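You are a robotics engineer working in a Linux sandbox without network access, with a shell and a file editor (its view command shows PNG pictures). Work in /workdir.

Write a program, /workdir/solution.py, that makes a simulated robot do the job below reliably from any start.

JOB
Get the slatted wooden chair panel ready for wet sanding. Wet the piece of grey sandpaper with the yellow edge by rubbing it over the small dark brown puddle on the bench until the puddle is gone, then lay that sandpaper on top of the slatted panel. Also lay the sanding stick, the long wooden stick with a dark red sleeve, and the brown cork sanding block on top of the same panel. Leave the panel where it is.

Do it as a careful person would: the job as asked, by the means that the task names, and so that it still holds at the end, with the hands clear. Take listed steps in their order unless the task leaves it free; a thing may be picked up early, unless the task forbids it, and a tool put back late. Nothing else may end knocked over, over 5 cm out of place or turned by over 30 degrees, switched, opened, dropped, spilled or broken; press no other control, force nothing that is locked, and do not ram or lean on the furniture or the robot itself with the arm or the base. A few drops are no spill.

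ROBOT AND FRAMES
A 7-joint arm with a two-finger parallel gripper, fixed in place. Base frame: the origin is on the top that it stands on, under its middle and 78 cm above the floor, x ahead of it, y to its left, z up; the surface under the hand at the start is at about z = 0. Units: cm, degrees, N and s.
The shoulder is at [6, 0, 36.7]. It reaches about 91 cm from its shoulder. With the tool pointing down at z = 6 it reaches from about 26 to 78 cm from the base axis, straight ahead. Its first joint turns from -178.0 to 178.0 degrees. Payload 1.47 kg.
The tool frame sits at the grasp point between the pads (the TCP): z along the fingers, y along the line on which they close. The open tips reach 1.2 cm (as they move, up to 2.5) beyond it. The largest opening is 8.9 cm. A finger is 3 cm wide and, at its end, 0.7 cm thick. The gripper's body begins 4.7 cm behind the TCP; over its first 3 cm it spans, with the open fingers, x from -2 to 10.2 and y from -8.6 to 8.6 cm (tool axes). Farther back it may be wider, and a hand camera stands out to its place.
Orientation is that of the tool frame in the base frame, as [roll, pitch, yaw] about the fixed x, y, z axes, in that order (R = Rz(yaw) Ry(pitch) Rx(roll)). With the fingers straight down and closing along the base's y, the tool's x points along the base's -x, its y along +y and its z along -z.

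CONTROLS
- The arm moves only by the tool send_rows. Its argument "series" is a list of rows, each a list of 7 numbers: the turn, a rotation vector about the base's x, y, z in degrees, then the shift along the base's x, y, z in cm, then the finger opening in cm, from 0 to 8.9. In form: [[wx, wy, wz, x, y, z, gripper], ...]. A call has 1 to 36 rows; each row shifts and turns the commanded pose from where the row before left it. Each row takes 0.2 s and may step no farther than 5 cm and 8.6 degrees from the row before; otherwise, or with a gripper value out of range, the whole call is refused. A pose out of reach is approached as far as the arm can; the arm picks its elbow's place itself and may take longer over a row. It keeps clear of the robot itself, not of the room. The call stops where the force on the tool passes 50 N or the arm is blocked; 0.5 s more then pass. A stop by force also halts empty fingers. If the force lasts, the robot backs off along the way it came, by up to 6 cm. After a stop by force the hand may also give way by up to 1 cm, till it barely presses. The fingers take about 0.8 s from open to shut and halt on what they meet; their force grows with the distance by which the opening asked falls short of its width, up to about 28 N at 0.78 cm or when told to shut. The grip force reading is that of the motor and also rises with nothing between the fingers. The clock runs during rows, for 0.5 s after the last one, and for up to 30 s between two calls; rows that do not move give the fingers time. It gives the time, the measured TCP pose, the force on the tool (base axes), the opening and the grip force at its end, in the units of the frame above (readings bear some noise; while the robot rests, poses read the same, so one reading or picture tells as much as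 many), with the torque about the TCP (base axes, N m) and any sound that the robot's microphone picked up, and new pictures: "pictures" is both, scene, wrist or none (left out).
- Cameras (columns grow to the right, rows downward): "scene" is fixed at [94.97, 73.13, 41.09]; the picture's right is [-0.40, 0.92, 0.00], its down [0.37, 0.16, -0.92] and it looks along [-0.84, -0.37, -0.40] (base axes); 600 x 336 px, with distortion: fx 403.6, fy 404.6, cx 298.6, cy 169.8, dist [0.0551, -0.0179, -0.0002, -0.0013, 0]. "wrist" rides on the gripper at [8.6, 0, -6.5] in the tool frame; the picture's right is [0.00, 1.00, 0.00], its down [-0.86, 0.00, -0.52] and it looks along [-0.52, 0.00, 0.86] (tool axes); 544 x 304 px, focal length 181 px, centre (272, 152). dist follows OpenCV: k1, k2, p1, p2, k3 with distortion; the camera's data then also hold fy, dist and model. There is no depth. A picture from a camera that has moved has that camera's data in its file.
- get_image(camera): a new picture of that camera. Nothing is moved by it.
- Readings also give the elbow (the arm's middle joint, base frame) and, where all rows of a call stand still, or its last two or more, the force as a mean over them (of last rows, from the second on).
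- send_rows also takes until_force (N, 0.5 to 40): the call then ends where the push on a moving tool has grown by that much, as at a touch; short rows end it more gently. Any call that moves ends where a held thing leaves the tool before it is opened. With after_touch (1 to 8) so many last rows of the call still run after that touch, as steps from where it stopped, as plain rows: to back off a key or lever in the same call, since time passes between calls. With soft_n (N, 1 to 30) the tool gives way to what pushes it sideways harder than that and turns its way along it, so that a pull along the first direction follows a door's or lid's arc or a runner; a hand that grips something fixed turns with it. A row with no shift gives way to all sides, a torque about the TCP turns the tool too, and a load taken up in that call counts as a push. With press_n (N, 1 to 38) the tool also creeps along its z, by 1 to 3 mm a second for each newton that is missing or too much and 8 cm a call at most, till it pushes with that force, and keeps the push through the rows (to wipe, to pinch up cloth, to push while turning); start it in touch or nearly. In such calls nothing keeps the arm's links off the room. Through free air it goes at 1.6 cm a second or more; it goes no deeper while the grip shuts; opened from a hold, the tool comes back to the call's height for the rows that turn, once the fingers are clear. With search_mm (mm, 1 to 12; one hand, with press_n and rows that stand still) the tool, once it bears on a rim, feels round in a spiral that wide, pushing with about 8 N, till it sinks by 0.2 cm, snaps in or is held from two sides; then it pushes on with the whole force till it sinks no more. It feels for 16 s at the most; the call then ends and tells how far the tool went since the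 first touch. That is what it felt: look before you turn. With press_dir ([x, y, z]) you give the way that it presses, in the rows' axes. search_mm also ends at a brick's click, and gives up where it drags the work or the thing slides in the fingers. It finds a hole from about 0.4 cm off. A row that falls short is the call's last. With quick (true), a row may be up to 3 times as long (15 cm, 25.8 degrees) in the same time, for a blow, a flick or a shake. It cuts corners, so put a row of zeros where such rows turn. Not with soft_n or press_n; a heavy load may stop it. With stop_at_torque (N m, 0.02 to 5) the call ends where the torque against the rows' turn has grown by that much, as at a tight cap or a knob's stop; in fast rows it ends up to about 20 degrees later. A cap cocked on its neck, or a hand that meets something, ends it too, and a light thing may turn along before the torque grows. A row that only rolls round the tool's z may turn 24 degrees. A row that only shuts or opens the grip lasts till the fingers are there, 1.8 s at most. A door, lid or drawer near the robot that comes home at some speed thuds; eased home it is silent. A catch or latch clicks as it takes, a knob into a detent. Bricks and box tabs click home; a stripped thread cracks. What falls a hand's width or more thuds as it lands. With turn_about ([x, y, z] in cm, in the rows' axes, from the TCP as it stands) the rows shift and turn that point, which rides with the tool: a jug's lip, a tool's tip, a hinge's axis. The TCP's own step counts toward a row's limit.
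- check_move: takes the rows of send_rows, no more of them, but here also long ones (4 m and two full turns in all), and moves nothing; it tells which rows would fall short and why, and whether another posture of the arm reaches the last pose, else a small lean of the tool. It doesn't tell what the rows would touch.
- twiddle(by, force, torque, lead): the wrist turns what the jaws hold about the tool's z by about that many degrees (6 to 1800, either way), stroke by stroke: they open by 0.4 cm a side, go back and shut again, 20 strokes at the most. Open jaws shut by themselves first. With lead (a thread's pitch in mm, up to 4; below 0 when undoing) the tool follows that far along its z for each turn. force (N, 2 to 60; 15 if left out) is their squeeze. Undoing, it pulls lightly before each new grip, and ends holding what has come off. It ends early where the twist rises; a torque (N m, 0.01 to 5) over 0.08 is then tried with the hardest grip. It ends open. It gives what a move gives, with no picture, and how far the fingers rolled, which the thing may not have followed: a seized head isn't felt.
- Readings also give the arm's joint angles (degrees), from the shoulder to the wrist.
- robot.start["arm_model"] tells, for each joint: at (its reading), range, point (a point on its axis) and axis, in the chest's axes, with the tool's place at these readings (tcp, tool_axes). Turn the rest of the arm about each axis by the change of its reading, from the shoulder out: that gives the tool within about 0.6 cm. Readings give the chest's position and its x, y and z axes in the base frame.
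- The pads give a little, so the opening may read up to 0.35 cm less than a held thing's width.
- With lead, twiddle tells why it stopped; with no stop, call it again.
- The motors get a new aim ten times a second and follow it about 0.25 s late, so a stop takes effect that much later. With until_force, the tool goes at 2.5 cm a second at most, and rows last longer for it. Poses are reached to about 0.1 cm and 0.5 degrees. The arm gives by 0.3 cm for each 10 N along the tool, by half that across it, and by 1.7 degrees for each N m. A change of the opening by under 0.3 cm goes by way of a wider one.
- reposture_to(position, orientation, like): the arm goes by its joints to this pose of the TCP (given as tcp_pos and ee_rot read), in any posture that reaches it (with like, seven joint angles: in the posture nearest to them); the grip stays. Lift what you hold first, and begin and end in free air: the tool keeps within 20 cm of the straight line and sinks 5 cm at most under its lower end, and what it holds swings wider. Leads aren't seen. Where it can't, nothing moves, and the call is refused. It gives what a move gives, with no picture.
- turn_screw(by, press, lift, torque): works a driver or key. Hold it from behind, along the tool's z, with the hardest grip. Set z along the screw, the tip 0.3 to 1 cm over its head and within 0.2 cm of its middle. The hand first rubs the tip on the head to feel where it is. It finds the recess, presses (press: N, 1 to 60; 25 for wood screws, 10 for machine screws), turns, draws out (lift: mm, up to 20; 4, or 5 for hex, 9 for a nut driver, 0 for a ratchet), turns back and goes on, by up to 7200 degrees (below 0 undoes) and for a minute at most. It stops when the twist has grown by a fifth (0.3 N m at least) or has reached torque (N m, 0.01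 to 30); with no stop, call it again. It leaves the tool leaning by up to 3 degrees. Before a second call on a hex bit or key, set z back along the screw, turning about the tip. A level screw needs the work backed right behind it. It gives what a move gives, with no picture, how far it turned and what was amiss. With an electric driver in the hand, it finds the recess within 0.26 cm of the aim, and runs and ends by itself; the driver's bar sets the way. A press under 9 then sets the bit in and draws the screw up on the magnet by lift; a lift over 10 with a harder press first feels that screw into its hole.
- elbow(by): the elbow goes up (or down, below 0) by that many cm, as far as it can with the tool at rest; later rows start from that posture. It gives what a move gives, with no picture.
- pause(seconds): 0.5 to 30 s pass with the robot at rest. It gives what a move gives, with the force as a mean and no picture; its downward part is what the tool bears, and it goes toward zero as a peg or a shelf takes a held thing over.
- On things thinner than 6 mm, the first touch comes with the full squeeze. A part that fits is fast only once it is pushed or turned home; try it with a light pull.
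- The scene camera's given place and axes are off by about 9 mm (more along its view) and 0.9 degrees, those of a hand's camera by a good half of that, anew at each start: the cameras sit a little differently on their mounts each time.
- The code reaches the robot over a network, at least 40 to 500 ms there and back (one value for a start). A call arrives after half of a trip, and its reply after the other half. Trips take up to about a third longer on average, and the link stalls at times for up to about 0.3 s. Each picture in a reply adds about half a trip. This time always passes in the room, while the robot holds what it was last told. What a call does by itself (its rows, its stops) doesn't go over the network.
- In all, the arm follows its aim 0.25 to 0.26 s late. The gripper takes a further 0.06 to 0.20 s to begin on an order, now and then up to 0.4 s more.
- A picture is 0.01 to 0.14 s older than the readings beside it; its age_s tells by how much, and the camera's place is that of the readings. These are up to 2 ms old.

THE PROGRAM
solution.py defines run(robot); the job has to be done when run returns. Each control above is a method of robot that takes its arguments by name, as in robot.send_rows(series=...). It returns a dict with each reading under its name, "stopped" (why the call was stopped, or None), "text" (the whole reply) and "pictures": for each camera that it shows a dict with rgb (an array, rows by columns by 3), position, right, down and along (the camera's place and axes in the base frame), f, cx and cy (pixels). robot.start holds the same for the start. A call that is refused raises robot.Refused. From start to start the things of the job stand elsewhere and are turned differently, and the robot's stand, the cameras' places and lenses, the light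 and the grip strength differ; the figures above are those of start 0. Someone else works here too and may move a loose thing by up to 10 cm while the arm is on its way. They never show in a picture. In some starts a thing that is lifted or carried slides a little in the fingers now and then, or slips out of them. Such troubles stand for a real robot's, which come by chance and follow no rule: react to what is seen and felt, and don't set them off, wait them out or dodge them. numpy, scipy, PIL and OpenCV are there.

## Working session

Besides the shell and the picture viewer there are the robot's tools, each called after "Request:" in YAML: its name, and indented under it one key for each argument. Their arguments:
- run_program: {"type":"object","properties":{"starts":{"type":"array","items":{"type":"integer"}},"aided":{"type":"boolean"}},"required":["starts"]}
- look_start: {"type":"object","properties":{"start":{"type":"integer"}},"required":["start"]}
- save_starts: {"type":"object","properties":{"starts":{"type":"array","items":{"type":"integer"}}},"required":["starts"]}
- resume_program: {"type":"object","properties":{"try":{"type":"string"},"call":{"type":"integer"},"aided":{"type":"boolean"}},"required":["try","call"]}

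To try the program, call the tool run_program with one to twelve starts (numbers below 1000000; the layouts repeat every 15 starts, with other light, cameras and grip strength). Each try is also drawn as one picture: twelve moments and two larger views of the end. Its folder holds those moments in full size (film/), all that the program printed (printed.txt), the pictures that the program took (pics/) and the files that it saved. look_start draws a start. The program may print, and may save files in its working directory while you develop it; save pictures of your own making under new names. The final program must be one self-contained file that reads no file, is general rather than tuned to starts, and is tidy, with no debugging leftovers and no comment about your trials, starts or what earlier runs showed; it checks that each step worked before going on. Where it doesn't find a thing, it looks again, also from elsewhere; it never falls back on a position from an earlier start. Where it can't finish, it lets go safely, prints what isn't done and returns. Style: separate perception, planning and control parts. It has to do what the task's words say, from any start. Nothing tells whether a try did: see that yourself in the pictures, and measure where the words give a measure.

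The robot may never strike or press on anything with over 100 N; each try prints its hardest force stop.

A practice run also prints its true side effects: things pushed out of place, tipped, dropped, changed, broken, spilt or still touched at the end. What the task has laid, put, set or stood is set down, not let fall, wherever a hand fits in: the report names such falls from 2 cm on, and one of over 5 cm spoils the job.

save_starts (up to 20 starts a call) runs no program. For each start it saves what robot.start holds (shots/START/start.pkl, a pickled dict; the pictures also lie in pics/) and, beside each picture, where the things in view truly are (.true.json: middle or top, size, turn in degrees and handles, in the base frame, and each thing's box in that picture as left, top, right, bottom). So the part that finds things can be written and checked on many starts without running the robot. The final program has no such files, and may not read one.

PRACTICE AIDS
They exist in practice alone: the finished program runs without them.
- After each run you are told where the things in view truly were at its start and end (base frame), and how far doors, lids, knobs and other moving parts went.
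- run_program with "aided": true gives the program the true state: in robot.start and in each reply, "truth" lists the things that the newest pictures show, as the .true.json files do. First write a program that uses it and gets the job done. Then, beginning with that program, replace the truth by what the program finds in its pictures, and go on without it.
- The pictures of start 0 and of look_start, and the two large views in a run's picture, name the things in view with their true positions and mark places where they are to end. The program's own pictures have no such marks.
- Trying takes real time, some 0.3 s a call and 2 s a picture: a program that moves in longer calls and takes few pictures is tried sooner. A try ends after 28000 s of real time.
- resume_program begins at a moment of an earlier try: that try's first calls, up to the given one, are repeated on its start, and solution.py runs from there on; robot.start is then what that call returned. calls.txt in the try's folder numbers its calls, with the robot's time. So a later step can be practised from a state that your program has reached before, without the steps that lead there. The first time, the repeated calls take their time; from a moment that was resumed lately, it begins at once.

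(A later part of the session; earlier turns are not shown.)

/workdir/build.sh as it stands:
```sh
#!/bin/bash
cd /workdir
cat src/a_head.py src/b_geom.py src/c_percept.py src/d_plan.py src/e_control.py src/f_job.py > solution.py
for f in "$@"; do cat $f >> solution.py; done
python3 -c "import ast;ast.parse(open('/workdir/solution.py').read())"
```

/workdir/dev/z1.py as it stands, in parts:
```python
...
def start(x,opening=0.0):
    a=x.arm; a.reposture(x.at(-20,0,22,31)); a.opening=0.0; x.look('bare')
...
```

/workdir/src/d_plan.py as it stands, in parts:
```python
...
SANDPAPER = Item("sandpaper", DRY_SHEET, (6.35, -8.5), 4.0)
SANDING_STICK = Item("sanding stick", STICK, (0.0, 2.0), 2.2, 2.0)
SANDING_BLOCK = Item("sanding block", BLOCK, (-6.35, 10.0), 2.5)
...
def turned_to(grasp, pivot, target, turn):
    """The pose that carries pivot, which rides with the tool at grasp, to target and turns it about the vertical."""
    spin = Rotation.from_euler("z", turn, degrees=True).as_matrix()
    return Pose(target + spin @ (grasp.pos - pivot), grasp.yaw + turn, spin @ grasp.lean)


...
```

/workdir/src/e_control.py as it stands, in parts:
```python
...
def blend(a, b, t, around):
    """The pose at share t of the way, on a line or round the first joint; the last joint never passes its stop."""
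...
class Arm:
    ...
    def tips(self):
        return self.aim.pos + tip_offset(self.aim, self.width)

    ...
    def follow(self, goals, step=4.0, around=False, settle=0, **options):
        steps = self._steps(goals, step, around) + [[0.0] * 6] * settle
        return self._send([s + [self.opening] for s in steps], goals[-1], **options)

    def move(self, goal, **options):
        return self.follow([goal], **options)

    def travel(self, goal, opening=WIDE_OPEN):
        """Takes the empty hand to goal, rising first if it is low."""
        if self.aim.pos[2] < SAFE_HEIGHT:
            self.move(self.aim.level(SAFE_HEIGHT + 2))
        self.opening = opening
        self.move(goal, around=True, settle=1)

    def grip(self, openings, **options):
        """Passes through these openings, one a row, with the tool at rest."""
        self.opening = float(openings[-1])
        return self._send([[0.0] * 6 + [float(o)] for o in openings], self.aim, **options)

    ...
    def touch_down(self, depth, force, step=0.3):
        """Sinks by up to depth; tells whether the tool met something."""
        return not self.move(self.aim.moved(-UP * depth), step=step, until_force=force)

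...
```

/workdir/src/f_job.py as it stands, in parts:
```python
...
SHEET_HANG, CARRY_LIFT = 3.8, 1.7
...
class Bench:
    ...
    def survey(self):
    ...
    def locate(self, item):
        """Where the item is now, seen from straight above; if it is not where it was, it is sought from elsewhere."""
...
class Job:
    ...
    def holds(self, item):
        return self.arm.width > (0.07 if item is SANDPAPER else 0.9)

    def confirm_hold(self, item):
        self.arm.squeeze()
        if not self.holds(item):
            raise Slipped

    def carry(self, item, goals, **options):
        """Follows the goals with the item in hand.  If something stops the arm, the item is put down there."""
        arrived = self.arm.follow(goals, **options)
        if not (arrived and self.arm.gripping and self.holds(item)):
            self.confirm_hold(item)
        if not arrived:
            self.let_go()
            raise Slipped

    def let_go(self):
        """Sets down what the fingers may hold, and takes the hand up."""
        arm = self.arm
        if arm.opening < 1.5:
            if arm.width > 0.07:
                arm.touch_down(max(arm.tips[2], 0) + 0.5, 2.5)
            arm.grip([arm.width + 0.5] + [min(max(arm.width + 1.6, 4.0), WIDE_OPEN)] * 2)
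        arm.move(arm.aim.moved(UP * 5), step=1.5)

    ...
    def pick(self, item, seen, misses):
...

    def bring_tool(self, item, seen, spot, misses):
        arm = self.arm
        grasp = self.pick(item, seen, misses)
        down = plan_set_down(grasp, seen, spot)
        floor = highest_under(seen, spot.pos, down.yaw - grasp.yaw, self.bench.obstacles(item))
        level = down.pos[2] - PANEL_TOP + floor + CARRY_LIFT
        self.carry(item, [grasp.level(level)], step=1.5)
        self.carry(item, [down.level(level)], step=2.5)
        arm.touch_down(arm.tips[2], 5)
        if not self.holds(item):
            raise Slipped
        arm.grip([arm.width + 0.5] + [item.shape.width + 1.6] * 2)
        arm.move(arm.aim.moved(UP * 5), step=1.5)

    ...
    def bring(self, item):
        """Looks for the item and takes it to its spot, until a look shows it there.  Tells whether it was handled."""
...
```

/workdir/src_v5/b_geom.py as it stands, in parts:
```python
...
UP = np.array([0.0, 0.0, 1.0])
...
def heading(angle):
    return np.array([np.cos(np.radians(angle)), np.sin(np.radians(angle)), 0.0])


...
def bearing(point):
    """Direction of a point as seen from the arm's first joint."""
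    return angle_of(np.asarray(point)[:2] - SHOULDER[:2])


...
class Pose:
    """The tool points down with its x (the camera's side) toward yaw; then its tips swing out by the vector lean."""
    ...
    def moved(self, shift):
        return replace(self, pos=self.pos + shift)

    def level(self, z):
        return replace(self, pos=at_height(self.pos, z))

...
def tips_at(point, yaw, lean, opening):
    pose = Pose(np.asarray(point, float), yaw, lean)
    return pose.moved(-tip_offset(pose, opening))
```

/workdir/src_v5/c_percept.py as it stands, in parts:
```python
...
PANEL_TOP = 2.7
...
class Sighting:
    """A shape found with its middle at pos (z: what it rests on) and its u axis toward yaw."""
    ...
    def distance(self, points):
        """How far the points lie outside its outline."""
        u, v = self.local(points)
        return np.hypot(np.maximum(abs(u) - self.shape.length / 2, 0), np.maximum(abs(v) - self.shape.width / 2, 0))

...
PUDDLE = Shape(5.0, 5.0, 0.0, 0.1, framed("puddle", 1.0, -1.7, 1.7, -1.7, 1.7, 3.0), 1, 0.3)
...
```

```bash
cd /workdir && tail -n +14 runs/049_*/log.txt | cut -c1-230
```

```text
   # find_loose L37 [22.8 41.6  2.7] y48 s0.75
   # find_loose L11 [20.8  2.   0. ] y87 s0.72
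13 t255.7 bring/locate/look/travel p[24.08, 2.46, 21.45] F[0.4, 0.4, 0.2] w8.83 g0.0   
14 t256.6 bring/locate/look/grip p[24.1, 2.49, 21.47] F[-0.2, -0.1, -0.1] w8.83 g0.0   paper[20.7, 55.1, 3.4] stick[23.0, 41.2, 4.1]y47 t0 block[20.8, 2.0, 1.5]y-94 t0
   # find_loose L11 [20.5  2.4  0. ] y86 s0.85
   # plan_grasp pose[20.5  2.4  2.4] y86 l0 5.01
15 tNone bring/bring_tool/pick/can_descend pNone FNone wNone gNone   
16 tNone pick/draw_clear/<genexpr>/can_descend pNone FNone wNone gNone   
17 tNone pick/draw_clear/<genexpr>/can_descend pNone FNone wNone gNone   
18 tNone pick/draw_clear/<genexpr>/can_descend pNone FNone wNone gNone   
19 t259.5 bring_tool/pick/draw_clear/travel p[20.74, 2.36, 11.66] F[-0.5, -1.0, 1.1] w0.01 g22.4   
20 t260.4 bring/bring_tool/pick/draw_clear p[20.68, 2.42, 7.68] F[-0.1, 0.5, 1.0] w0.01 g21.9   
21 t262.9 bring_tool/pick/draw_clear/touch_down p[20.8, 2.37, 5.64] F[-0.7, -1.2, 4.6] w0.01 g21.7 in row 9: the force on the tool changed by as much as was aske  
22 t267.6 bring/bring_tool/pick/draw_clear p[28.65, 3.59, 5.64] F[0.4, -0.5, 4.7] w0.01 g22.6   
   # bring_tool raised Missed()
23 t268.8 bring/locate/look/travel p[28.5, 3.54, 12.92] F[0.2, -0.3, -0.1] w0.01 g22.6   
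24 t270.3 bring/locate/look/travel p[23.63, 2.84, 21.35] F[0.6, 0.3, 0.2] w8.89 g0.1   
25 t271.2 bring/locate/look/grip p[23.63, 2.85, 21.36] F[-0.2, 0.4, -0.6] w8.89 g0.1   paper[20.7, 55.1, 3.4] stick[23.0, 41.2, 4.1]y47 t0 block[26.4, 3.2, 1.5]y-97 t0
   # find_loose L11 [26.2  3.5  0. ] y84 s0.93
26 t272.8 bring/locate/look/travel p[30.05, 4.26, 23.36] F[0.4, -0.3, 0.0] w8.89 g0.0   
27 t273.8 bring/locate/look/grip p[30.03, 4.25, 23.36] F[0.9, 0.1, 0.8] w8.89 g0.1   paper[20.7, 55.1, 3.4] stick[23.0, 41.2, 4.1]y47 t0 block[26.4, 3.2, 1.5]y-97 t0
   # find_loose L11 [26.2  3.5  0. ] y84 s0.86
   # plan_grasp pose[26.2  4.5  2.4] y84 l0 7.588
28 tNone bring/bring_tool/pick/can_descend pNone FNone wNone gNone   
29 t277.2 bring/bring_tool/pick/travel p[26.06, 4.57, 11.34] F[-0.1, 0.1, -0.3] w8.0 g0.1   
30 t278.2 pick/still_there/look/grip p[26.08, 4.56, 11.34] F[-0.4, 0.4, 0.1] w8.0 g0.0   paper[20.7, 55.1, 3.4] stick[23.0, 41.2, 4.1]y47 t0 block[26.4, 3.2, 1.5]y-97 t0
   # still_there True
31 t279.5 _do/bring/bring_tool/pick p[26.09, 4.54, 6.82] F[0.4, 0.1, 0.3] w8.0 g0.0   
32 t282.0 bring/bring_tool/pick/touch_down p[26.14, 4.55, 2.25] F[-0.1, -0.4, -0.1] w8.0 g0.1   
33 t283.8 bring_tool/pick/squeeze/grip p[26.11, 4.56, 2.28] F[-0.4, 0.2, 0.3] w6.21 g27.6   
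34 t285.1 bring_tool/pick/squeeze/grip p[26.11, 4.56, 2.28] F[-0.1, -0.1, -0.4] w6.21 g27.7   
   # highest_under 5.4
35 t286.9 _do/bring/bring_tool/carry p[26.12, 4.49, 9.51] F[0.4, 0.0, 0.7] w6.21 g27.9   
36 t291.8 _do/bring/bring_tool/carry p[10.52, 45.72, 9.45] F[0.7, 0.4, -0.2] w6.32 g27.6   
37 t295.8 _do/bring/bring_tool/touch_down p[10.6, 45.82, 5.39] F[-0.1, -0.2, 0.6] w6.29 g28.1 in row 16: the force on the tool changed by as much as was ask  
38 t297.5 _do/bring/bring_tool/grip p[10.46, 45.78, 5.38] F[-0.1, -0.4, -0.3] w7.69 g0.0   
39 t299.2 _do/bring/bring_tool p[10.42, 45.73, 10.36] F[0.3, -0.2, -0.3] w7.69 g0.0   
40 t300.1 bring/locate/look/travel p[10.47, 45.72, 13.07] F[0.2, 0.8, 0.4] w7.75 g0.1   
41 t302.2 bring/locate/look/travel p[9.39, 42.01, 22.05] F[0.1, -0.6, -0.3] w8.9 g0.0   
42 t303.2 bring/locate/look/grip p[9.39, 42.02, 22.04] F[-0.5, -0.3, 0.1] w8.9 g0.0   paper[20.7, 55.1, 3.4] stick[23.0, 41.2, 4.1]y47 t0 block[9.4, 44.6, 4.2]y-132 t0
   # find_loose L11 [ 9.1 44.4  2.7] y50 s0.60
```

```bash
cd /workdir && cat > dev/n3.py <<'E'

import os, re
CASES=[((18.2,2.0),0),((19.0,0.0),25),((21.5,6.5),0),((19.5,3.5),-25),((22.5,0.0),50),((17.5,3.0),0),((20.5,-0.5),-50),((23,4),80)]
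def _do(self):
    k=int(re.findall(r'start(\d+)',os.getcwd())[0])//15
    (x,y),turn=CASES[k%len(CASES)]; arm,b=self.arm,self.bench
    b.survey(); b.puddle=Sighting(PUDDLE,np.array([56.,18,0]),0,1)
    seen=b.locate(SANDING_BLOCK); grasp=self.pick(SANDING_BLOCK,seen,0)
    goal=np.array([x,y,0.]); out=heading(bearing(goal)); mid=goal+out*9
    down=turned_to(grasp,seen.pos,mid,turn); arm.move(grasp.moved(UP*4)); arm.move(down.moved(UP*4)); arm.touch_down(4.5,4); arm.grip([8.5]*3); arm.move(arm.aim.moved(UP*8))
    seen=replace(seen,pos=mid,yaw=seen.yaw+turn)
    d=next(d for d in np.arange(2,9,0.1) if seen.distance(mid+out*d)>0)
    p=tips_at(mid+out*(d+4.0)+UP*0.6,bearing(goal)+90,-out*15,0)
    arm.travel(p.moved(UP*7),0.0); arm.move(p,step=1.5); arm.move(p.moved(-out*(9+3.3)),step=0.5,until_force=10); arm.move(arm.aim.moved(out*2))
    b.seen[SANDING_BLOCK]=replace(seen,pos=goal); s=b.locate(SANDING_BLOCK); print('shoved to',s.pos.round(1),round(s.yaw))
    self.bring(SANDING_BLOCK)
Job.do=_do
E
./build.sh dev/n3.py dev/hook.py
```

```text
(no output)
```

Request:
run_program:
  starts: [548,563,578,593,608,623,638,653]
  aided: true

```text
start 548: the program ran to its end; ended at 133 s after 65 calls; force stops 0; side effects: none; picture: runs/050_start548/film.png
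truly, at the start (base frame, cm): grey sandpaper middle [62.0, 28.0, 0.2], its own corners [[68.2, 30.9, 0.4], [61.2, 34.1, 0.2], [56.4, 25.5, 1.1], [62.8, 21.5, 0.0]], 100% lying open; slatted chair panel middle [21.7, 43.0, 1.4], turned 47.0 degrees; sanding stick middle [48.5, 28.5, 1.4], turned 51.0 degrees; sanding block middle [24.5, 8.0, 1.5], turned -94.0 degrees; crumpled sandpaper scrap middle [58.3, -0.4, 0.4], its own corners [[59.9, 0.0, 0.1], [57.7, 1.1, 0.0], [56.6, -0.9, 0.0], [59.1, -1.8, 0.1]], 100% lying open; crumpled paper scrap middle [63.6, 0.9, 0.6], its own corners [[65.8, 3.4, 0.3], [61.9, 4.2, 0.4], [61.4, -2.0, 0.0], [66.0, -2.4, 0.1]], 100% lying open
truly, at the end (base frame, cm): grey sandpaper middle [62.0, 28.0, 0.2], its own corners [[68.2, 30.9, 0.4], [61.2, 34.1, 0.2], [56.4, 25.5, 1.1], [62.8, 21.5, 0.0]], 100% lying open; slatted chair panel middle [21.7, 43.0, 1.4], turned 47.0 degrees; sanding stick middle [48.5, 28.5, 1.4], turned 51.0 degrees; sanding block middle [24.9, 31.2, 4.2], turned 46.0 degrees
shoved to [23.4 -1.4  0. ] 117
Not done: wipe up the puddle; lay the sandpaper on the panel; lay the sanding stick on the panel
bring_tool:Missed@41

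start 563: the program ran to its end; ended at 142 s after 68 calls; force stops 0; side effects: none; picture: runs/050_start563/film.png
truly, at the start (base frame, cm): grey sandpaper middle [62.0, 28.0, 0.2], its own corners [[68.2, 30.9, 0.4], [61.2, 34.1, 0.2], [56.4, 25.5, 1.1], [62.8, 21.5, 0.0]], 100% lying open; slatted chair panel middle [21.7, 43.0, 1.4], turned 47.0 degrees; sanding stick middle [48.5, 28.5, 1.4], turned 51.0 degrees; sanding block middle [24.5, 8.0, 1.5], turned -93.0 degrees
truly, at the end (base frame, cm): grey sandpaper middle [62.0, 28.0, 0.2], its own corners [[68.2, 30.9, 0.4], [61.2, 34.1, 0.2], [56.4, 25.5, 1.1], [62.8, 21.5, 0.0]], 100% lying open; slatted chair panel middle [21.7, 43.0, 1.4], turned 47.0 degrees; sanding stick middle [48.5, 28.5, 1.4], turned 51.0 degrees; sanding block middle [25.1, 31.4, 4.2], turned 47.0 degrees
shoved to [17.2  2.8  0. ] 103
Not done: wipe up the puddle; lay the sandpaper on the panel; lay the sanding stick on the panel
bring_tool:Missed@44

start 578: the program crashed; ended at 59 s after 18 calls; force stops 0; side effects: sanding block is still touched; picture: runs/050_start578/film.png
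truly, at the start (base frame, cm): grey sandpaper middle [62.0, 28.0, 0.2], its own corners [[68.2, 30.9, 0.4], [61.2, 34.1, 0.2], [56.4, 25.5, 1.1], [62.8, 21.5, 0.0]], 100% lying open; slatted chair panel middle [21.7, 43.0, 1.4], turned 47.0 degrees; sanding stick middle [48.5, 28.5, 1.4], turned 51.0 degrees; sanding block middle [24.5, 8.0, 1.5], turned -93.0 degrees
truly, at the end (base frame, cm): grey sandpaper middle [62.0, 28.0, 0.2], its own corners [[68.2, 30.9, 0.4], [61.2, 34.1, 0.2], [56.4, 25.5, 1.1], [62.8, 21.5, 0.0]], 100% lying open; slatted chair panel middle [21.7, 43.0, 1.4], turned 47.0 degrees; sanding stick middle [48.5, 28.5, 1.4], turned 51.0 degrees; sanding block middle [18.3, 3.9, 1.5], turned -95.0 degrees; crumpled sandpaper scrap middle [58.3, -0.4, 0.4], its own corners [[59.9, 0.0, 0.1], [57.7, 1.1, 0.0], [56.6, -0.9, 0.0], [59.1, -1.8, 0.1]], 100% lying open; crumpled paper scrap middle [63.6, 0.9, 0.6], its own corners [[65.8, 3.4, 0.3], [61.9, 4.2, 0.4], [61.4, -2.0, 0.0], [66.0, -2.4, 0.1]], 100% lying open

Traceback (most recent call last):
  File "solution.py", line 1145, in run
    _run(spy)
    ~~~~^^^^^
  File "solution.py", line 1077, in run
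    job.attempt(job.do)
    ~~~~~~~~~~~^^^^^^^^
  File "solution.py", line 1056, in attempt
    return step(*arguments)
  File "solution.py", line 1086, in _do
    seen=b.locate(SANDING_BLOCK); grasp=self.pick(SANDING_BLOCK,seen,0)
                                        ~~~~~~~~~^^^^^^^^^^^^^^^^^^^^^^
  File "solution.py", line 997, in pick
    raise Missed
<run_path>.Missed

start 593: the program ran to its end; ended at 137 s after 64 calls; force stops 0; side effects: panel was pushed out of place; picture: runs/050_start593/film.png
truly, at the start (base frame, cm): grey sandpaper middle [62.0, 28.0, 0.2], its own corners [[68.2, 30.9, 0.4], [61.2, 34.1, 0.2], [56.4, 25.5, 1.1], [62.8, 21.5, 0.0]], 100% lying open; slatted chair panel middle [21.7, 43.0, 1.4], turned 47.0 degrees; sanding stick middle [48.5, 28.5, 1.4], turned 51.0 degrees; sanding block middle [24.5, 8.0, 1.5], turned -94.0 degrees; crumpled sandpaper scrap middle [58.3, -0.4, 0.4], its own corners [[59.9, 0.0, 0.1], [57.7, 1.1, 0.0], [56.6, -0.9, 0.0], [59.1, -1.8, 0.1]], 100% lying open; crumpled paper scrap middle [63.6, 0.9, 0.6], its own corners [[65.8, 3.4, 0.3], [61.9, 4.2, 0.4], [61.4, -2.0, 0.0], [66.0, -2.4, 0.1]], 100% lying open
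truly, at the end (base frame, cm): grey sandpaper middle [62.0, 28.0, 0.2], its own corners [[68.2, 30.9, 0.4], [61.2, 34.1, 0.2], [56.4, 25.5, 1.1], [62.8, 21.5, 0.0]], 100% lying open; slatted chair panel middle [16.7, 50.9, 1.4], turned 44.0 degrees; sanding stick middle [48.5, 28.5, 1.4], turned 51.0 degrees; sanding block middle [25.9, 31.3, 1.5], turned 45.0 degrees
shoved to [22.4  3.5  0. ] 170
Not done: wipe up the puddle; lay the sandpaper on the panel; lay the sanding stick on the panel
bring_tool:Missed@41

start 608: the program ran to its end; ended at 162 s after 79 calls; force stops 0; side effects: none; picture: runs/050_start608/film.png
truly, at the start (base frame, cm): grey sandpaper middle [62.0, 28.0, 0.2], its own corners [[68.2, 30.9, 0.4], [61.2, 34.1, 0.2], [56.4, 25.5, 1.1], [62.8, 21.5, 0.0]], 100% lying open; slatted chair panel middle [21.7, 43.0, 1.4], turned 47.0 degrees; sanding stick middle [48.5, 28.5, 1.4], turned 51.0 degrees; sanding block middle [24.5, 8.0, 1.5], turned -93.0 degrees
truly, at the end (base frame, cm): grey sandpaper middle [62.0, 28.0, 0.2], its own corners [[68.2, 30.9, 0.4], [61.2, 34.1, 0.2], [56.4, 25.5, 1.1], [62.8, 21.5, 0.0]], 100% lying open; slatted chair panel middle [21.7, 43.0, 1.4], turned 47.0 degrees; sanding stick middle [48.5, 28.5, 1.4], turned 51.0 degrees; sanding block middle [24.8, 31.4, 4.2], turned -133.0 degrees
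shoved to [17.7  2.   0. ] 99
Not done: wipe up the puddle; lay the sandpaper on the panel; lay the sanding stick on the panel
bring_tool:Missed@44 bring_tool:Missed@55

start 623: the program ran to its end; ended at 146 s after 68 calls; force stops 0; side effects: none; picture: runs/050_start623/film.png
truly, at the start (base frame, cm): grey sandpaper middle [62.0, 28.0, 0.2], its own corners [[68.2, 30.9, 0.4], [61.2, 34.1, 0.2], [56.4, 25.5, 1.1], [62.8, 21.5, 0.0]], 100% lying open; slatted chair panel middle [21.7, 43.0, 1.4], turned 47.0 degrees; sanding stick middle [48.5, 28.5, 1.4], turned 51.0 degrees; sanding block middle [24.5, 8.0, 1.5], turned -94.0 degrees
truly, at the end (base frame, cm): grey sandpaper middle [62.0, 28.0, 0.2], its own corners [[68.2, 30.9, 0.4], [61.2, 34.1, 0.2], [56.4, 25.5, 1.1], [62.8, 21.5, 0.0]], 100% lying open; slatted chair panel middle [21.7, 43.0, 1.4], turned 47.0 degrees; sanding stick middle [48.5, 28.5, 1.4], turned 51.0 degrees; sanding block middle [24.8, 31.4, 4.2], turned -133.0 degrees
shoved to [18.8  0.8  0. ] 87
Not done: wipe up the puddle; lay the sandpaper on the panel; lay the sanding stick on the panel
bring_tool:Missed@44

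start 638: the program ran to its end; ended at 119 s after 55 calls; force stops 0; side effects: none; picture: runs/050_start638/film.png
truly, at the start (base frame, cm): grey sandpaper middle [62.0, 28.0, 0.2], its own corners [[68.2, 30.9, 0.4], [61.2, 34.1, 0.2], [56.4, 25.5, 1.1], [62.8, 21.5, 0.0]], 100% lying open; slatted chair panel middle [21.7, 43.0, 1.4], turned 47.0 degrees; sanding stick middle [48.5, 28.5, 1.4], turned 51.0 degrees; sanding block middle [24.5, 8.0, 1.5], turned -93.0 degrees; crumpled sandpaper scrap middle [58.3, -0.4, 0.4], its own corners [[59.9, 0.0, 0.1], [57.7, 1.1, 0.0], [56.6, -0.9, 0.0], [59.1, -1.8, 0.1]], 100% lying open
truly, at the end (base frame, cm): grey sandpaper middle [62.0, 28.0, 0.2], its own corners [[68.2, 30.9, 0.4], [61.2, 34.1, 0.2], [56.4, 25.5, 1.1], [62.8, 21.5, 0.0]], 100% lying open; slatted chair panel middle [21.7, 43.0, 1.4], turned 47.0 degrees; sanding stick middle [49.3, 29.4, 1.4], turned 54.0 degrees; sanding block middle [25.0, 31.7, 4.2], turned -133.0 degrees
shoved to [29.8 10.   0. ] 86
Not done: wipe up the puddle; lay the sandpaper on the panel; lay the sanding stick on the panel

start 653: the program ran to its end; ended at 125 s after 67 calls; force stops 0; side effects: none; picture: runs/050_start653/film.png
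truly, at the start (base frame, cm): grey sandpaper middle [62.0, 28.0, 0.2], its own corners [[68.2, 30.9, 0.4], [61.2, 34.1, 0.2], [56.4, 25.5, 1.1], [62.8, 21.5, 0.0]], 100% lying open; slatted chair panel middle [21.7, 43.0, 1.4], turned 47.0 degrees; sanding stick middle [48.5, 28.5, 1.4], turned 51.0 degrees; sanding block middle [24.5, 8.0, 1.5], turned -94.0 degrees; crumpled sandpaper scrap middle [58.3, -0.4, 0.4], its own corners [[59.9, 0.0, 0.1], [57.7, 1.1, 0.0], [56.6, -0.9, 0.0], [59.1, -1.8, 0.1]], 100% lying open; crumpled paper scrap middle [63.6, 0.9, 0.6], its own corners [[65.8, 3.4, 0.3], [61.9, 4.2, 0.4], [61.4, -2.0, 0.0], [66.0, -2.4, 0.1]], 100% lying open
truly, at the end (base frame, cm): grey sandpaper middle [62.0, 28.0, 0.2], its own corners [[68.2, 30.9, 0.4], [61.2, 34.1, 0.2], [56.4, 25.5, 1.1], [62.8, 21.5, 0.0]], 100% lying open; slatted chair panel middle [21.7, 43.0, 1.4], turned 47.0 degrees; sanding stick middle [48.5, 28.5, 1.4], turned 51.0 degrees; sanding block middle [24.8, 31.5, 4.2], turned -133.0 degrees
shoved to [20.   5.4  0. ] 80
Not done: wipe up the puddle; lay the sandpaper on the panel; lay the sanding stick on the panel
bring_tool:Missed@43
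```

```bash
cd /workdir && sed -n '/^3[0-9] /,$p' runs/050_start593/log.txt | grep -v tNone | cut -c1-230; echo; grep -n "stick\[" runs/050_start638/log.txt | cut -c1-20,100-230 | tail -12;  sed -n '/^4[0-9] /,$p' runs/050_start638/log.txt | grep -v tNone | cut -c1-150 | head -14
```

```text
30 t79.7 _do p[32.33, 6.3, 2.99] F[-0.2, -0.7, 0.4] w0.02 g19.4   
31 t81.0 _do/locate/look/travel p[32.42, 6.33, 13.08] F[-0.7, 0.0, 0.0] w0.02 g19.0   
32 t84.8 _do/locate/look/travel p[26.05, 4.89, 21.54] F[0.1, 0.0, 0.1] w8.89 g0.1   
33 t85.8 _do/locate/look/grip p[26.07, 4.9, 21.55] F[-0.4, -0.4, -0.5] w8.89 g0.1   paper[62.0, 28.0, 0.2] stick[48.5, 28.5, 1.4]y51 t0 block[22.7, 3.7, 1.5]y-9 t0
   # find_loose L11 [22.4  3.5  0. ] y170 s0.87
34 t87.2 bring/locate/look/travel p[25.52, 4.41, 21.45] F[0.1, -0.5, 0.4] w8.89 g0.1   
35 t88.1 bring/locate/look/grip p[25.52, 4.42, 21.46] F[0.3, 0.4, 0.4] w8.89 g0.0   paper[62.0, 28.0, 0.2] stick[48.5, 28.5, 1.4]y51 t0 block[22.7, 3.7, 1.5]y-9 t0
   # find_loose L11 [22.4  3.5  0. ] y170 s0.88
   # plan_grasp pose[22.4  3.5  2.4] y-10 l0 6.212
38 t91.9 bring_tool/pick/draw_clear/travel p[23.57, 3.91, 11.39] F[-0.9, -0.4, -0.5] w0.0 g15.6   
39 t92.8 bring/bring_tool/pick/draw_clear p[23.55, 3.99, 7.39] F[-0.7, -0.5, 0.7] w0.0 g16.0   
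40 t95.2 bring_tool/pick/draw_clear/touch_down p[23.71, 4.01, 5.44] F[0.1, 0.0, 0.9] w0.0 g16.3 in row 8: the force on the tool changed by as much as was aske  
41 t99.9 bring/bring_tool/pick/draw_clear p[31.51, 5.51, 5.43] F[-1.0, -0.8, 7.2] w0.0 g18.3   
   # bring_tool raised Missed()
42 t101.1 bring/locate/look/travel p[31.56, 5.63, 13.0] F[-1.2, -0.4, -1.2] w0.0 g16.4   
43 t102.6 bring/locate/look/travel p[25.54, 4.08, 21.28] F[-0.2, 0.6, 0.5] w8.87 g0.0   
44 t103.5 bring/locate/look/grip p[25.56, 4.07, 21.28] F[0.2, -0.3, -0.5] w8.87 g0.1   paper[62.0, 28.0, 0.2] stick[48.5, 28.5, 1.4]y51 t0 block[29.9, 5.2, 1.5]y-9 t0
   # find_loose L11 [29.7  5.2  0. ] y170 s0.90
45 t105.3 bring/locate/look/travel p[33.62, 6.02, 23.2] F[-0.2, 0.8, 0.7] w8.87 g0.0   
   # off [-0.12 -0.01 -0.3 ]
46 t106.2 bring/locate/look/grip p[33.63, 6.01, 23.25] F[1.1, -0.3, -0.2] w8.87 g0.1   paper[62.0, 28.0, 0.2] stick[48.5, 28.5, 1.4]y51 t0 block[29.9, 5.2, 1.5]y-9 t0
   # find_loose L11 [29.7  5.   0. ] y170 s0.88
   # plan_grasp pose[28.7  5.2  2.4] y-10 l0 7.844
48 t108.5 bring/bring_tool/pick/travel p[28.72, 5.05, 11.35] F[0.2, 0.8, 0.3] w8.0 g0.2   
49 t109.5 pick/still_there/look/grip p[28.73, 5.07, 11.36] F[-0.6, 0.0, 0.7] w8.0 g0.0   paper[62.0, 28.0, 0.2] stick[48.5, 28.5, 1.4]y51 t0 block[29.9, 5.2, 1.5]y-9 t0
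   # still_there True
50 t110.9 _do/bring/bring_tool/pick p[28.68, 5.15, 6.84] F[-0.7, 0.0, 0.1] w8.0 g0.1   
51 t113.5 bring/bring_tool/pick/touch_down p[28.64, 5.2, 2.3] F[0.2, -0.4, -0.2] w8.0 g0.2   
52 t115.4 bring_tool/pick/squeeze/grip p[28.66, 5.2, 2.37] F[0.4, 0.4, -0.1] w6.2 g23.5   
53 t116.7 bring_tool/pick/squeeze/grip p[28.66, 5.2, 2.37] F[0.1, -0.6, -0.2] w6.2 g23.9   
   # highest_under 2.7
54 t118.1 _do/bring/bring_tool/carry p[28.46, 5.14, 6.74] F[-0.7, 0.3, -0.4] w6.2 g23.8   
55 t121.0 _do/bring/bring_tool/carry p[24.82, 30.23, 6.59] F[9.6, -8.5, -1.4] w6.25 g23.8   
   # off [ 0.75 -0.42 -0.25]
56 t122.2 _do/bring/bring_tool/touch_down p[24.68, 30.34, 6.57] F[-0.5, -0.5, -0.5] w6.25 g23.8 in row 3: the force on the tool changed by as much as was aske  
57 t124.2 _do/bring/bring_tool/grip p[24.69, 30.33, 6.58] F[-0.6, 0.4, 0.8] w7.85 g0.0   
58 t125.8 _do/bring/bring_tool p[24.76, 30.24, 11.57] F[0.9, 0.2, -0.3] w7.85 g0.0   
59 t127.5 bring/locate/look/travel p[26.15, 33.66, 23.7] F[0.5, -0.6, 0.1] w8.89 g0.1   
60 t128.4 bring/locate/look/grip p[26.16, 33.68, 23.69] F[-0.7, -0.3, -0.4] w8.89 g0.1   paper[62.0, 28.0, 0.2] stick[48.5, 28.5, 1.4]y51 t0 block[25.9, 31.3, 1.5]y45 t0
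   # find_loose L11 [26.4 31.9  2.7] y41 s0.79
61 t131.3 look/travel p[49.75, 15.8, 14.22] F[-1.3, 0.0, 0.2] w8.89 g0.0   
62 t132.2 look/grip p[49.76, 15.81, 14.21] F[-0.3, 0.1, 0.0] w8.89 g0.1   paper[62.0, 28.0, 0.2] stick[48.5, 28.5, 1.4]y51 t0 block[25.9, 31.3, 1.5]y45 t0
63 t135.4 look/travel p[21.23, 40.93, 33.24] F[-0.3, -0.2, 0.0] w8.89 g0.0   
64 t136.4 look/grip p[21.25, 40.9, 33.21] F[-0.4, 0.1, 0.4] w8.89 g0.0   paper[62.0, 28.0, 0.2] stick[48.5, 28.5, 1.4]y51 t0 block[25.9, 31.3, 1.5]y45 t0

7:7 t15.9 _do/survey.0, 0.2] stick[48.5, 28.5, 1.4]y51 t0 block[24.5, 8.0, 1.5]y-93 t0
9:9 t19.4 _do/survey8.0, 0.2] stick[48.5, 28.5, 1.4]y51 t0 block[24.5, 8.0, 1.5]y-93 t0
11:11 t23.0 _do/surv.0, 0.2] stick[48.5, 28.5, 1.4]y51 t0 block[24.5, 8.0, 1.5]y-93 t0
16:13 t47.6 _do/loca8.0, 0.2] stick[48.5, 28.5, 1.4]y51 t0 block[24.5, 8.0, 1.5]y-93 t0
21:16 t51.7 pick/sti.0, 28.0, 0.2] stick[48.5, 28.5, 1.4]y51 t0 block[24.5, 8.0, 1.5]y-93 t0
39:32 t79.4 _do/loca.0, 0.2] stick[49.3, 29.4, 1.4]y54 t0 block[29.9, 10.2, 1.5]y-94 t0
42:34 t82.3 _do/loca28.0, 0.2] stick[49.3, 29.4, 1.4]y54 t0 block[29.9, 10.2, 1.5]y-94 t0
45:36 t84.7 bring/lo, 28.0, 0.2] stick[49.3, 29.4, 1.4]y54 t0 block[29.9, 10.2, 1.5]y-94 t0
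50:39 t88.9 pick/sti0, 28.0, 0.2] stick[49.3, 29.4, 1.4]y54 t0 block[29.9, 10.2, 1.5]y-94 t0
64:51 t110.0 bring/l0, 28.0, 0.2] stick[49.3, 29.4, 1.4]y54 t0 block[25.0, 31.7, 4.2]y-133 t0
67:53 t113.8 look/grtick[49.3, 29.4, 1.4]y54 t0 block[25.0, 31.7, 4.2]y-133 t0
69:55 t118.2 look/gr] stick[49.3, 29.4, 1.4]y54 t0 block[25.0, 31.7, 4.2]y-133 t0
40 t90.3 _do/bring/bring_tool/pick p[29.84, 10.04, 6.88] F[0.3, 0.4, 0.4] w8.0 g0.0   
41 t92.9 bring/bring_tool/pick/touch_down p[29.72, 9.94, 2.48] F[-0.1, 0.6, 0.8] w8.0 g0.0   
42 t95.2 bring_tool/pick/squeeze/grip p[29.77, 9.95, 2.49] F[0.6, -0.3, -0.1] w6.22 g28.2   
43 t96.5 bring_tool/pick/squeeze/grip p[29.77, 9.95, 2.49] F[0.5, -0.3, 0.3] w6.22 g27.8   
   # highest_under 2.7
44 t98.0 _do/bring/bring_tool/carry p[29.78, 10.03, 6.95] F[0.0, 0.3, -0.2] w6.22 g27.5   
45 t100.9 _do/bring/bring_tool/carry p[24.73, 31.52, 6.9] F[-0.1, 0.3, -0.4] w6.22 g27.6   
46 t102.9 _do/bring/bring_tool/touch_down p[24.73, 31.57, 5.66] F[0.0, -0.6, 0.7] w6.22 g28.2 in row 6: the force on the tool changed by as much as wa
47 t104.9 _do/bring/bring_tool/grip p[24.82, 31.51, 5.66] F[-0.5, 0.2, -0.4] w7.8 g0.0   
48 t106.4 _do/bring/bring_tool p[24.92, 31.46, 10.72] F[-0.8, 0.9, 0.9] w7.8 g0.0   
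49 t107.4 bring/locate/look/travel p[24.8, 31.55, 13.12] F[-0.5, 0.0, 0.0] w7.8 g0.1   
50 t109.0 bring/locate/look/travel p[26.25, 33.67, 23.71] F[-0.4, 0.0, -1.1] w8.9 g0.0   
51 t110.0 bring/locate/look/grip p[26.23, 33.66, 23.68] F[0.1, -0.3, -0.5] w8.9 g0.0   paper[62.0, 28.0, 0.2] stick[49.3, 29.4, 1.4]y54 t0 block[25.0,
   # find_loose L11 [24.9 31.5  2.7] y46 s0.85
```

View /workdir/runs/050_start593/film.png

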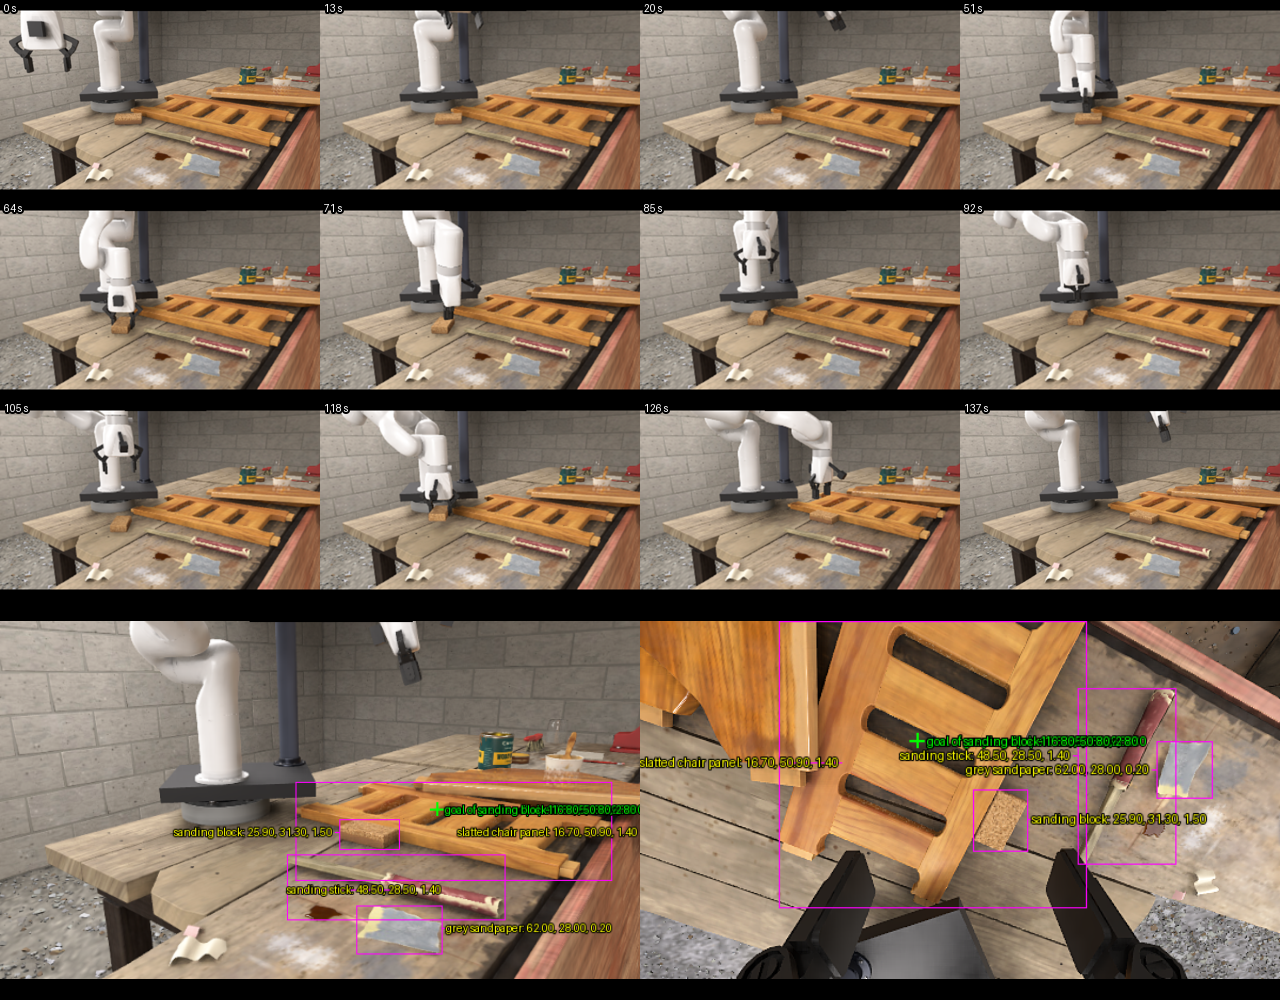

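```bash
cd /workdir && python3 - <<'E'
def sub(p,old,new):
    s=open(p).read(); assert s.count(old)==1,(p,old); open(p,'w').write(s.replace(old,new))
s=open('src/f_job.py').read()
old=s[s.index('    def carry(self'):s.index('    def let_go(self')]
new='''    def advance(self, item, goals, **options):
        """Follows the goals with the item in hand; tells whether the arm arrived."""
        arrived = self.arm.follow(goals, **options)
        if not (arrived and self.arm.gripping and self.holds(item)):
            self.confirm_hold(item)
        return arrived

    def carry(self, item, goals, **options):
        """Like advance, but if something stops the arm, the item is put down there."""
        if not self.advance(item, goals, **options):
            self.let_go()
            raise Slipped

'''
sub('src/f_job.py',old,new)
sub('src/f_job.py','''    def bring_tool(self''','''    def carry_over(self, item, goal):
        """Carries the item level, feeling its way: one that has sunk in the fingers is lifted over what it touches."""
        arm, start = self.arm, self.arm.aim
        for _ in range(4):
            if self.advance(item, [goal.level(arm.aim.pos[2])], step=2.5, until_force=3):
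                return
            self.carry(item, [blend(arm.aim, start, 0.1, False).level(arm.aim.pos[2] + 2)], step=1.5)
        self.let_go()
        raise Slipped

    def bring_tool(self''')
sub('src/f_job.py','''        level = down.pos[2] - PANEL_TOP + floor + CARRY_LIFT
        self.carry(item, [grasp.level(level)], step=1.5)
        self.carry(item, [down.level(level)], step=2.5)
''','''        self.carry(item, [grasp.level(down.pos[2] - PANEL_TOP + floor + CARRY_LIFT)], step=1.5)
        self.carry_over(item, down)
''')
E
cat > dev/n4.py <<'E'

def _do(self):
    arm=self.arm; arm.opening=0.0; arm.grip([0.0],pictures='both')
    self.carry_over(SANDING_BLOCK,Pose(np.array([24.07,30.65,5.1]),47.0)); arm.grip([0.0],pictures='both')
    arm.touch_down(arm.tips[2],5); arm.grip([arm.width+0.5]+[7.8]*2); arm.move(arm.aim.moved(UP*5),step=1.5); arm.grip([7.8],pictures='both')
Job.do=_do
E
./build.sh dev/n4.py dev/hook.py; cat runs/050_start593/calls.txt | sed -n '48,58p'
```

```text
48 108.5 s send_rows
49 109.5 s send_rows
50 110.9 s send_rows
51 113.5 s send_rows
52 115.4 s send_rows
53 116.7 s send_rows
54 118.1 s send_rows
55 121.0 s send_rows
56 122.2 s send_rows
57 124.2 s send_rows
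58 125.8 s send_rows
```

Request:
resume_program:
  try: "050_start593"
  call: 54
  aided: true

```text
start 593: the program crashed; ended at 125 s after 3 calls; force stops 0; side effects: none; picture: runs/051_start593/film.png
truly, at the start (base frame, cm): grey sandpaper middle [62.0, 28.0, 0.2], its own corners [[68.2, 30.9, 0.4], [61.2, 34.1, 0.2], [56.4, 25.5, 1.1], [62.8, 21.5, 0.0]], 100% lying open; slatted chair panel middle [21.7, 43.0, 1.4], turned 47.0 degrees; sanding stick middle [48.5, 28.5, 1.4], turned 51.0 degrees; sanding block middle [24.5, 8.0, 1.5], turned -94.0 degrees; crumpled sandpaper scrap middle [58.3, -0.4, 0.4], its own corners [[59.9, 0.0, 0.1], [57.7, 1.1, 0.0], [56.6, -0.9, 0.0], [59.1, -1.8, 0.1]], 100% lying open; crumpled paper scrap middle [63.6, 0.9, 0.6], its own corners [[65.8, 3.4, 0.3], [61.9, 4.2, 0.4], [61.4, -2.0, 0.0], [66.0, -2.4, 0.1]], 100% lying open
truly, at the end (base frame, cm): grey sandpaper middle [62.0, 28.0, 0.2], its own corners [[68.2, 30.9, 0.4], [61.2, 34.1, 0.2], [56.4, 25.5, 1.1], [62.8, 21.5, 0.0]], 100% lying open; slatted chair panel middle [21.7, 43.0, 1.4], turned 47.0 degrees; sanding stick middle [48.5, 28.5, 1.4], turned 51.0 degrees; sanding block middle [28.5, 11.8, 1.5], turned 8.0 degrees; crumpled sandpaper scrap middle [58.3, -0.4, 0.4], its own corners [[59.9, 0.0, 0.1], [57.7, 1.1, 0.0], [56.6, -0.9, 0.0], [59.1, -1.8, 0.1]], 100% lying open; crumpled paper scrap middle [63.6, 0.9, 0.6], its own corners [[65.8, 3.4, 0.3], [61.9, 4.2, 0.4], [61.4, -2.0, 0.0], [66.0, -2.4, 0.1]], 100% lying open

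Traceback (most recent call last):
  File "solution.py", line 1147, in run
    _run(spy)
    ~~~~^^^^^
  File "solution.py", line 1090, in run
    job.attempt(job.do)
    ~~~~~~~~~~~^^^^^^^^
  File "solution.py", line 1069, in attempt
    return step(*arguments)
  File "solution.py", line 1095, in _do
    self.carry_over(SANDING_BLOCK,Pose(np.array([24.07,30.65,5.1]),47.0)); arm.grip([0.0],pictures='both')
    ~~~~~~~~~~~~~~~^^^^^^^^^^^^^^^^^^^^^^^^^^^^^^^^^^^^^^^^^^^^^^^^^^^^^^
  File "solution.py", line 1013, in carry_over
    if self.advance(item, [goal.level(arm.aim.pos[2])], step=2.5, until_force=3):
       ~~~~~~~~~~~~^^^^^^^^^^^^^^^^^^^^^^^^^^^^^^^^^^^^^^^^^^^^^^^^^^^^^^^^^^^^^
  File "solution.py", line 867, in advance
    self.confirm_hold(item)
    ~~~~~~~~~~~~~~~~~^^^^^^
  File "solution.py", line 861, in confirm_hold
    raise Slipped
<run_path>.Slipped
```

```bash
cd /workdir && cut -c1-260 runs/051_*/log.txt; python3 - <<'E'
import glob,cv2,numpy as np
F=sorted(glob.glob('/workdir/runs/051_*/pics/*.png')); print(F)
S=[cv2.imread(f) for f in F if 'scene' in f][-3:]; W=[cv2.resize(cv2.imread(f),(600,336)) for f in F if 'wrist' in f][-3:]
cv2.imwrite('/workdir/tmp/a.png',np.vstack([np.hstack(S),np.hstack(W)]))
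E
```

```text
1 t119.0 _do/grip p[28.53, 5.14, 6.72] F[-0.6, -0.2, -0.6] w6.16 g23.8   paper[62.0, 28.0, 0.2] stick[48.5, 28.5, 1.4]y51 t0 block[29.7, 4.9, 5.8]y-9 t0
2 t123.4 _do/carry_over/advance p[27.36, 12.98, 6.68] F[-0.2, -0.2, -0.5] w0.0 g19.2 in row 4: the held thing left the tool; the commanded pose is   
3 t124.7 advance/confirm_hold/squeeze/grip p[27.36, 12.97, 6.68] F[0.3, 0.1, 0.1] w0.0 g19.0   
['/workdir/runs/051_start593/pics/071_scene.png', '/workdir/runs/051_start593/pics/071_wrist.png']
```

View /workdir/tmp/a.png

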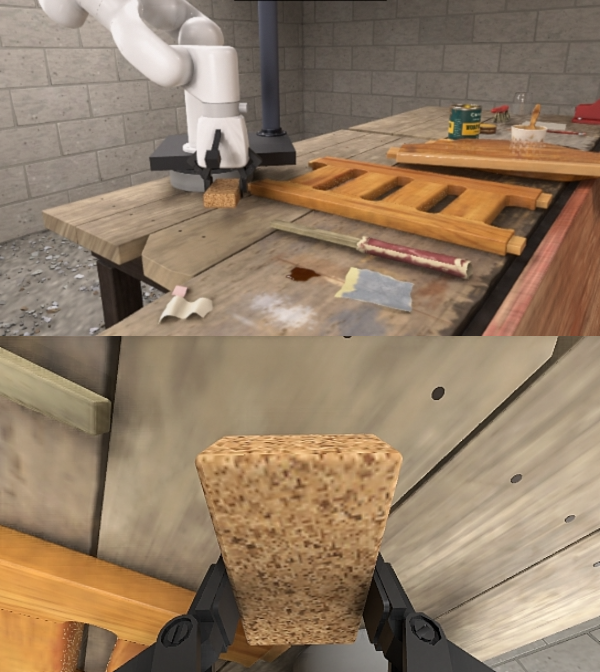

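```bash
cd /workdir && cat > dev/n5.py <<'E'

CARRY_LIFT=-0.7
def _do(self):
    b=self.bench; b.survey(); b.puddle=Sighting(PUDDLE,b.seen[SANDPAPER].pos,0,1)
    self.bring(SANDING_STICK); self.bring(SANDING_BLOCK)
Job.do=_do
E
./build.sh dev/n5.py dev/hook.py
```

```text
(no output)
```

Request:
run_program:
  starts: [668,2040,2042,2044]
  aided: true

```text
start 668: the program ran to its end; ended at 133 s after 57 calls; force stops 0; side effects: none; picture: runs/052_start668/film.png
truly, at the start (base frame, cm): grey sandpaper middle [62.0, 28.0, 0.2], its own corners [[68.2, 30.9, 0.4], [61.2, 34.1, 0.2], [56.4, 25.5, 1.1], [62.8, 21.5, 0.0]], 100% lying open; slatted chair panel middle [21.7, 43.0, 1.4], turned 47.0 degrees; sanding stick middle [48.5, 28.5, 1.4], turned 51.0 degrees; sanding block middle [24.5, 8.0, 1.5], turned -94.0 degrees
truly, at the end (base frame, cm): grey sandpaper middle [62.0, 28.0, 0.2], its own corners [[68.2, 30.9, 0.4], [61.2, 34.1, 0.2], [56.4, 25.5, 1.1], [62.8, 21.5, 0.0]], 100% lying open; slatted chair panel middle [21.7, 43.1, 1.4], turned 47.0 degrees; sanding stick middle [23.2, 41.3, 4.1], turned 47.0 degrees; sanding block middle [24.8, 31.6, 4.2], turned -133.0 degrees
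Not done: wipe up the puddle; lay the sandpaper on the panel

start 2040: the program ran to its end; ended at 127 s after 53 calls; force stops 0; side effects: none; picture: runs/052_start2040/film.png
truly, at the start (base frame, cm): grey sandpaper middle [49.0, 63.6, 0.2], its own corners [[51.4, 70.0, 0.4], [44.2, 67.3, 0.2], [46.9, 57.9, 1.1], [54.2, 59.6, 0.0]], 100% lying open; slatted chair panel middle [10.0, 45.8, 1.4], turned 92.0 degrees; sanding stick middle [35.3, 51.8, 1.4], turned -82.0 degrees; sanding block middle [39.9, 16.6, 1.5], turned -8.0 degrees; crumpled sandpaper scrap middle [66.6, 40.9, 0.4], its own corners [[67.4, 42.3, 0.1], [65.0, 41.5, 0.0], [65.7, 39.3, 0.0], [68.0, 40.5, 0.1]], 100% lying open; crumpled paper scrap middle [69.4, 45.5, 0.6], its own corners [[69.1, 48.9, 0.3], [65.9, 46.7, 0.4], [69.8, 42.0, 0.0], [73.3, 44.9, 0.1]], 100% lying open
truly, at the end (base frame, cm): grey sandpaper middle [49.0, 63.6, 0.2], its own corners [[51.4, 70.0, 0.4], [44.2, 67.3, 0.2], [46.9, 57.9, 1.1], [54.2, 59.6, 0.0]], 100% lying open; slatted chair panel middle [9.9, 45.8, 1.4], turned 92.0 degrees; sanding stick middle [12.3, 46.2, 4.1], turned -88.0 degrees; sanding block middle [20.4, 40.0, 4.2], turned 93.0 degrees
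Not done: wipe up the puddle; lay the sandpaper on the panel

start 2042: the program ran to its end; ended at 156 s after 65 calls; force stops 0; side effects: none; picture: runs/052_start2042/film.png
truly, at the start (base frame, cm): grey sandpaper middle [54.0, 63.6, 0.2], its own corners [[56.4, 70.0, 0.4], [49.2, 67.3, 0.2], [51.9, 57.9, 1.1], [59.2, 59.6, 0.0]], 100% lying open; slatted chair panel middle [15.0, 45.8, 1.4], turned 92.0 degrees; sanding stick middle [37.9, 56.2, 1.4], turned 87.0 degrees; sanding block middle [41.8, 24.1, 1.5], turned 117.0 degrees
truly, at the end (base frame, cm): grey sandpaper middle [54.0, 63.6, 0.2], its own corners [[56.4, 70.0, 0.4], [49.2, 67.3, 0.2], [51.9, 57.9, 1.1], [59.2, 59.6, 0.0]], 100% lying open; slatted chair panel middle [15.0, 45.8, 1.4], turned 92.0 degrees; sanding stick middle [17.1, 45.2, 4.1], turned 92.0 degrees; sanding block middle [25.3, 39.7, 4.2], turned 92.0 degrees
Not done: wipe up the puddle; lay the sandpaper on the panel
bring_tool:Missed@39

start 2044: the program ran to its end; ended at 139 s after 53 calls; force stops 0; side effects: none; picture: runs/052_start2044/film.png
truly, at the start (base frame, cm): grey sandpaper middle [59.0, 63.6, 0.2], its own corners [[61.4, 70.0, 0.4], [54.2, 67.3, 0.2], [56.9, 57.9, 1.1], [64.2, 59.6, 0.0]], 100% lying open; slatted chair panel middle [20.0, 45.8, 1.4], turned 92.0 degrees; sanding stick middle [46.2, 50.7, 1.4], turned -80.0 degrees; sanding block middle [49.0, 23.3, 1.5], turned -46.0 degrees; glossy amber crest board middle [-23.8, 59.6, 4.1], turned 109.0 degrees
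truly, at the end (base frame, cm): grey sandpaper middle [59.0, 63.6, 0.2], its own corners [[61.4, 70.0, 0.4], [54.2, 67.3, 0.2], [56.9, 57.9, 1.1], [64.2, 59.6, 0.0]], 100% lying open; slatted chair panel middle [20.0, 45.8, 1.4], turned 92.0 degrees; sanding stick middle [22.1, 46.2, 4.1], turned -88.0 degrees; sanding block middle [30.3, 39.9, 4.2], turned 91.0 degrees
Not done: wipe up the puddle; lay the sandpaper on the panel
```

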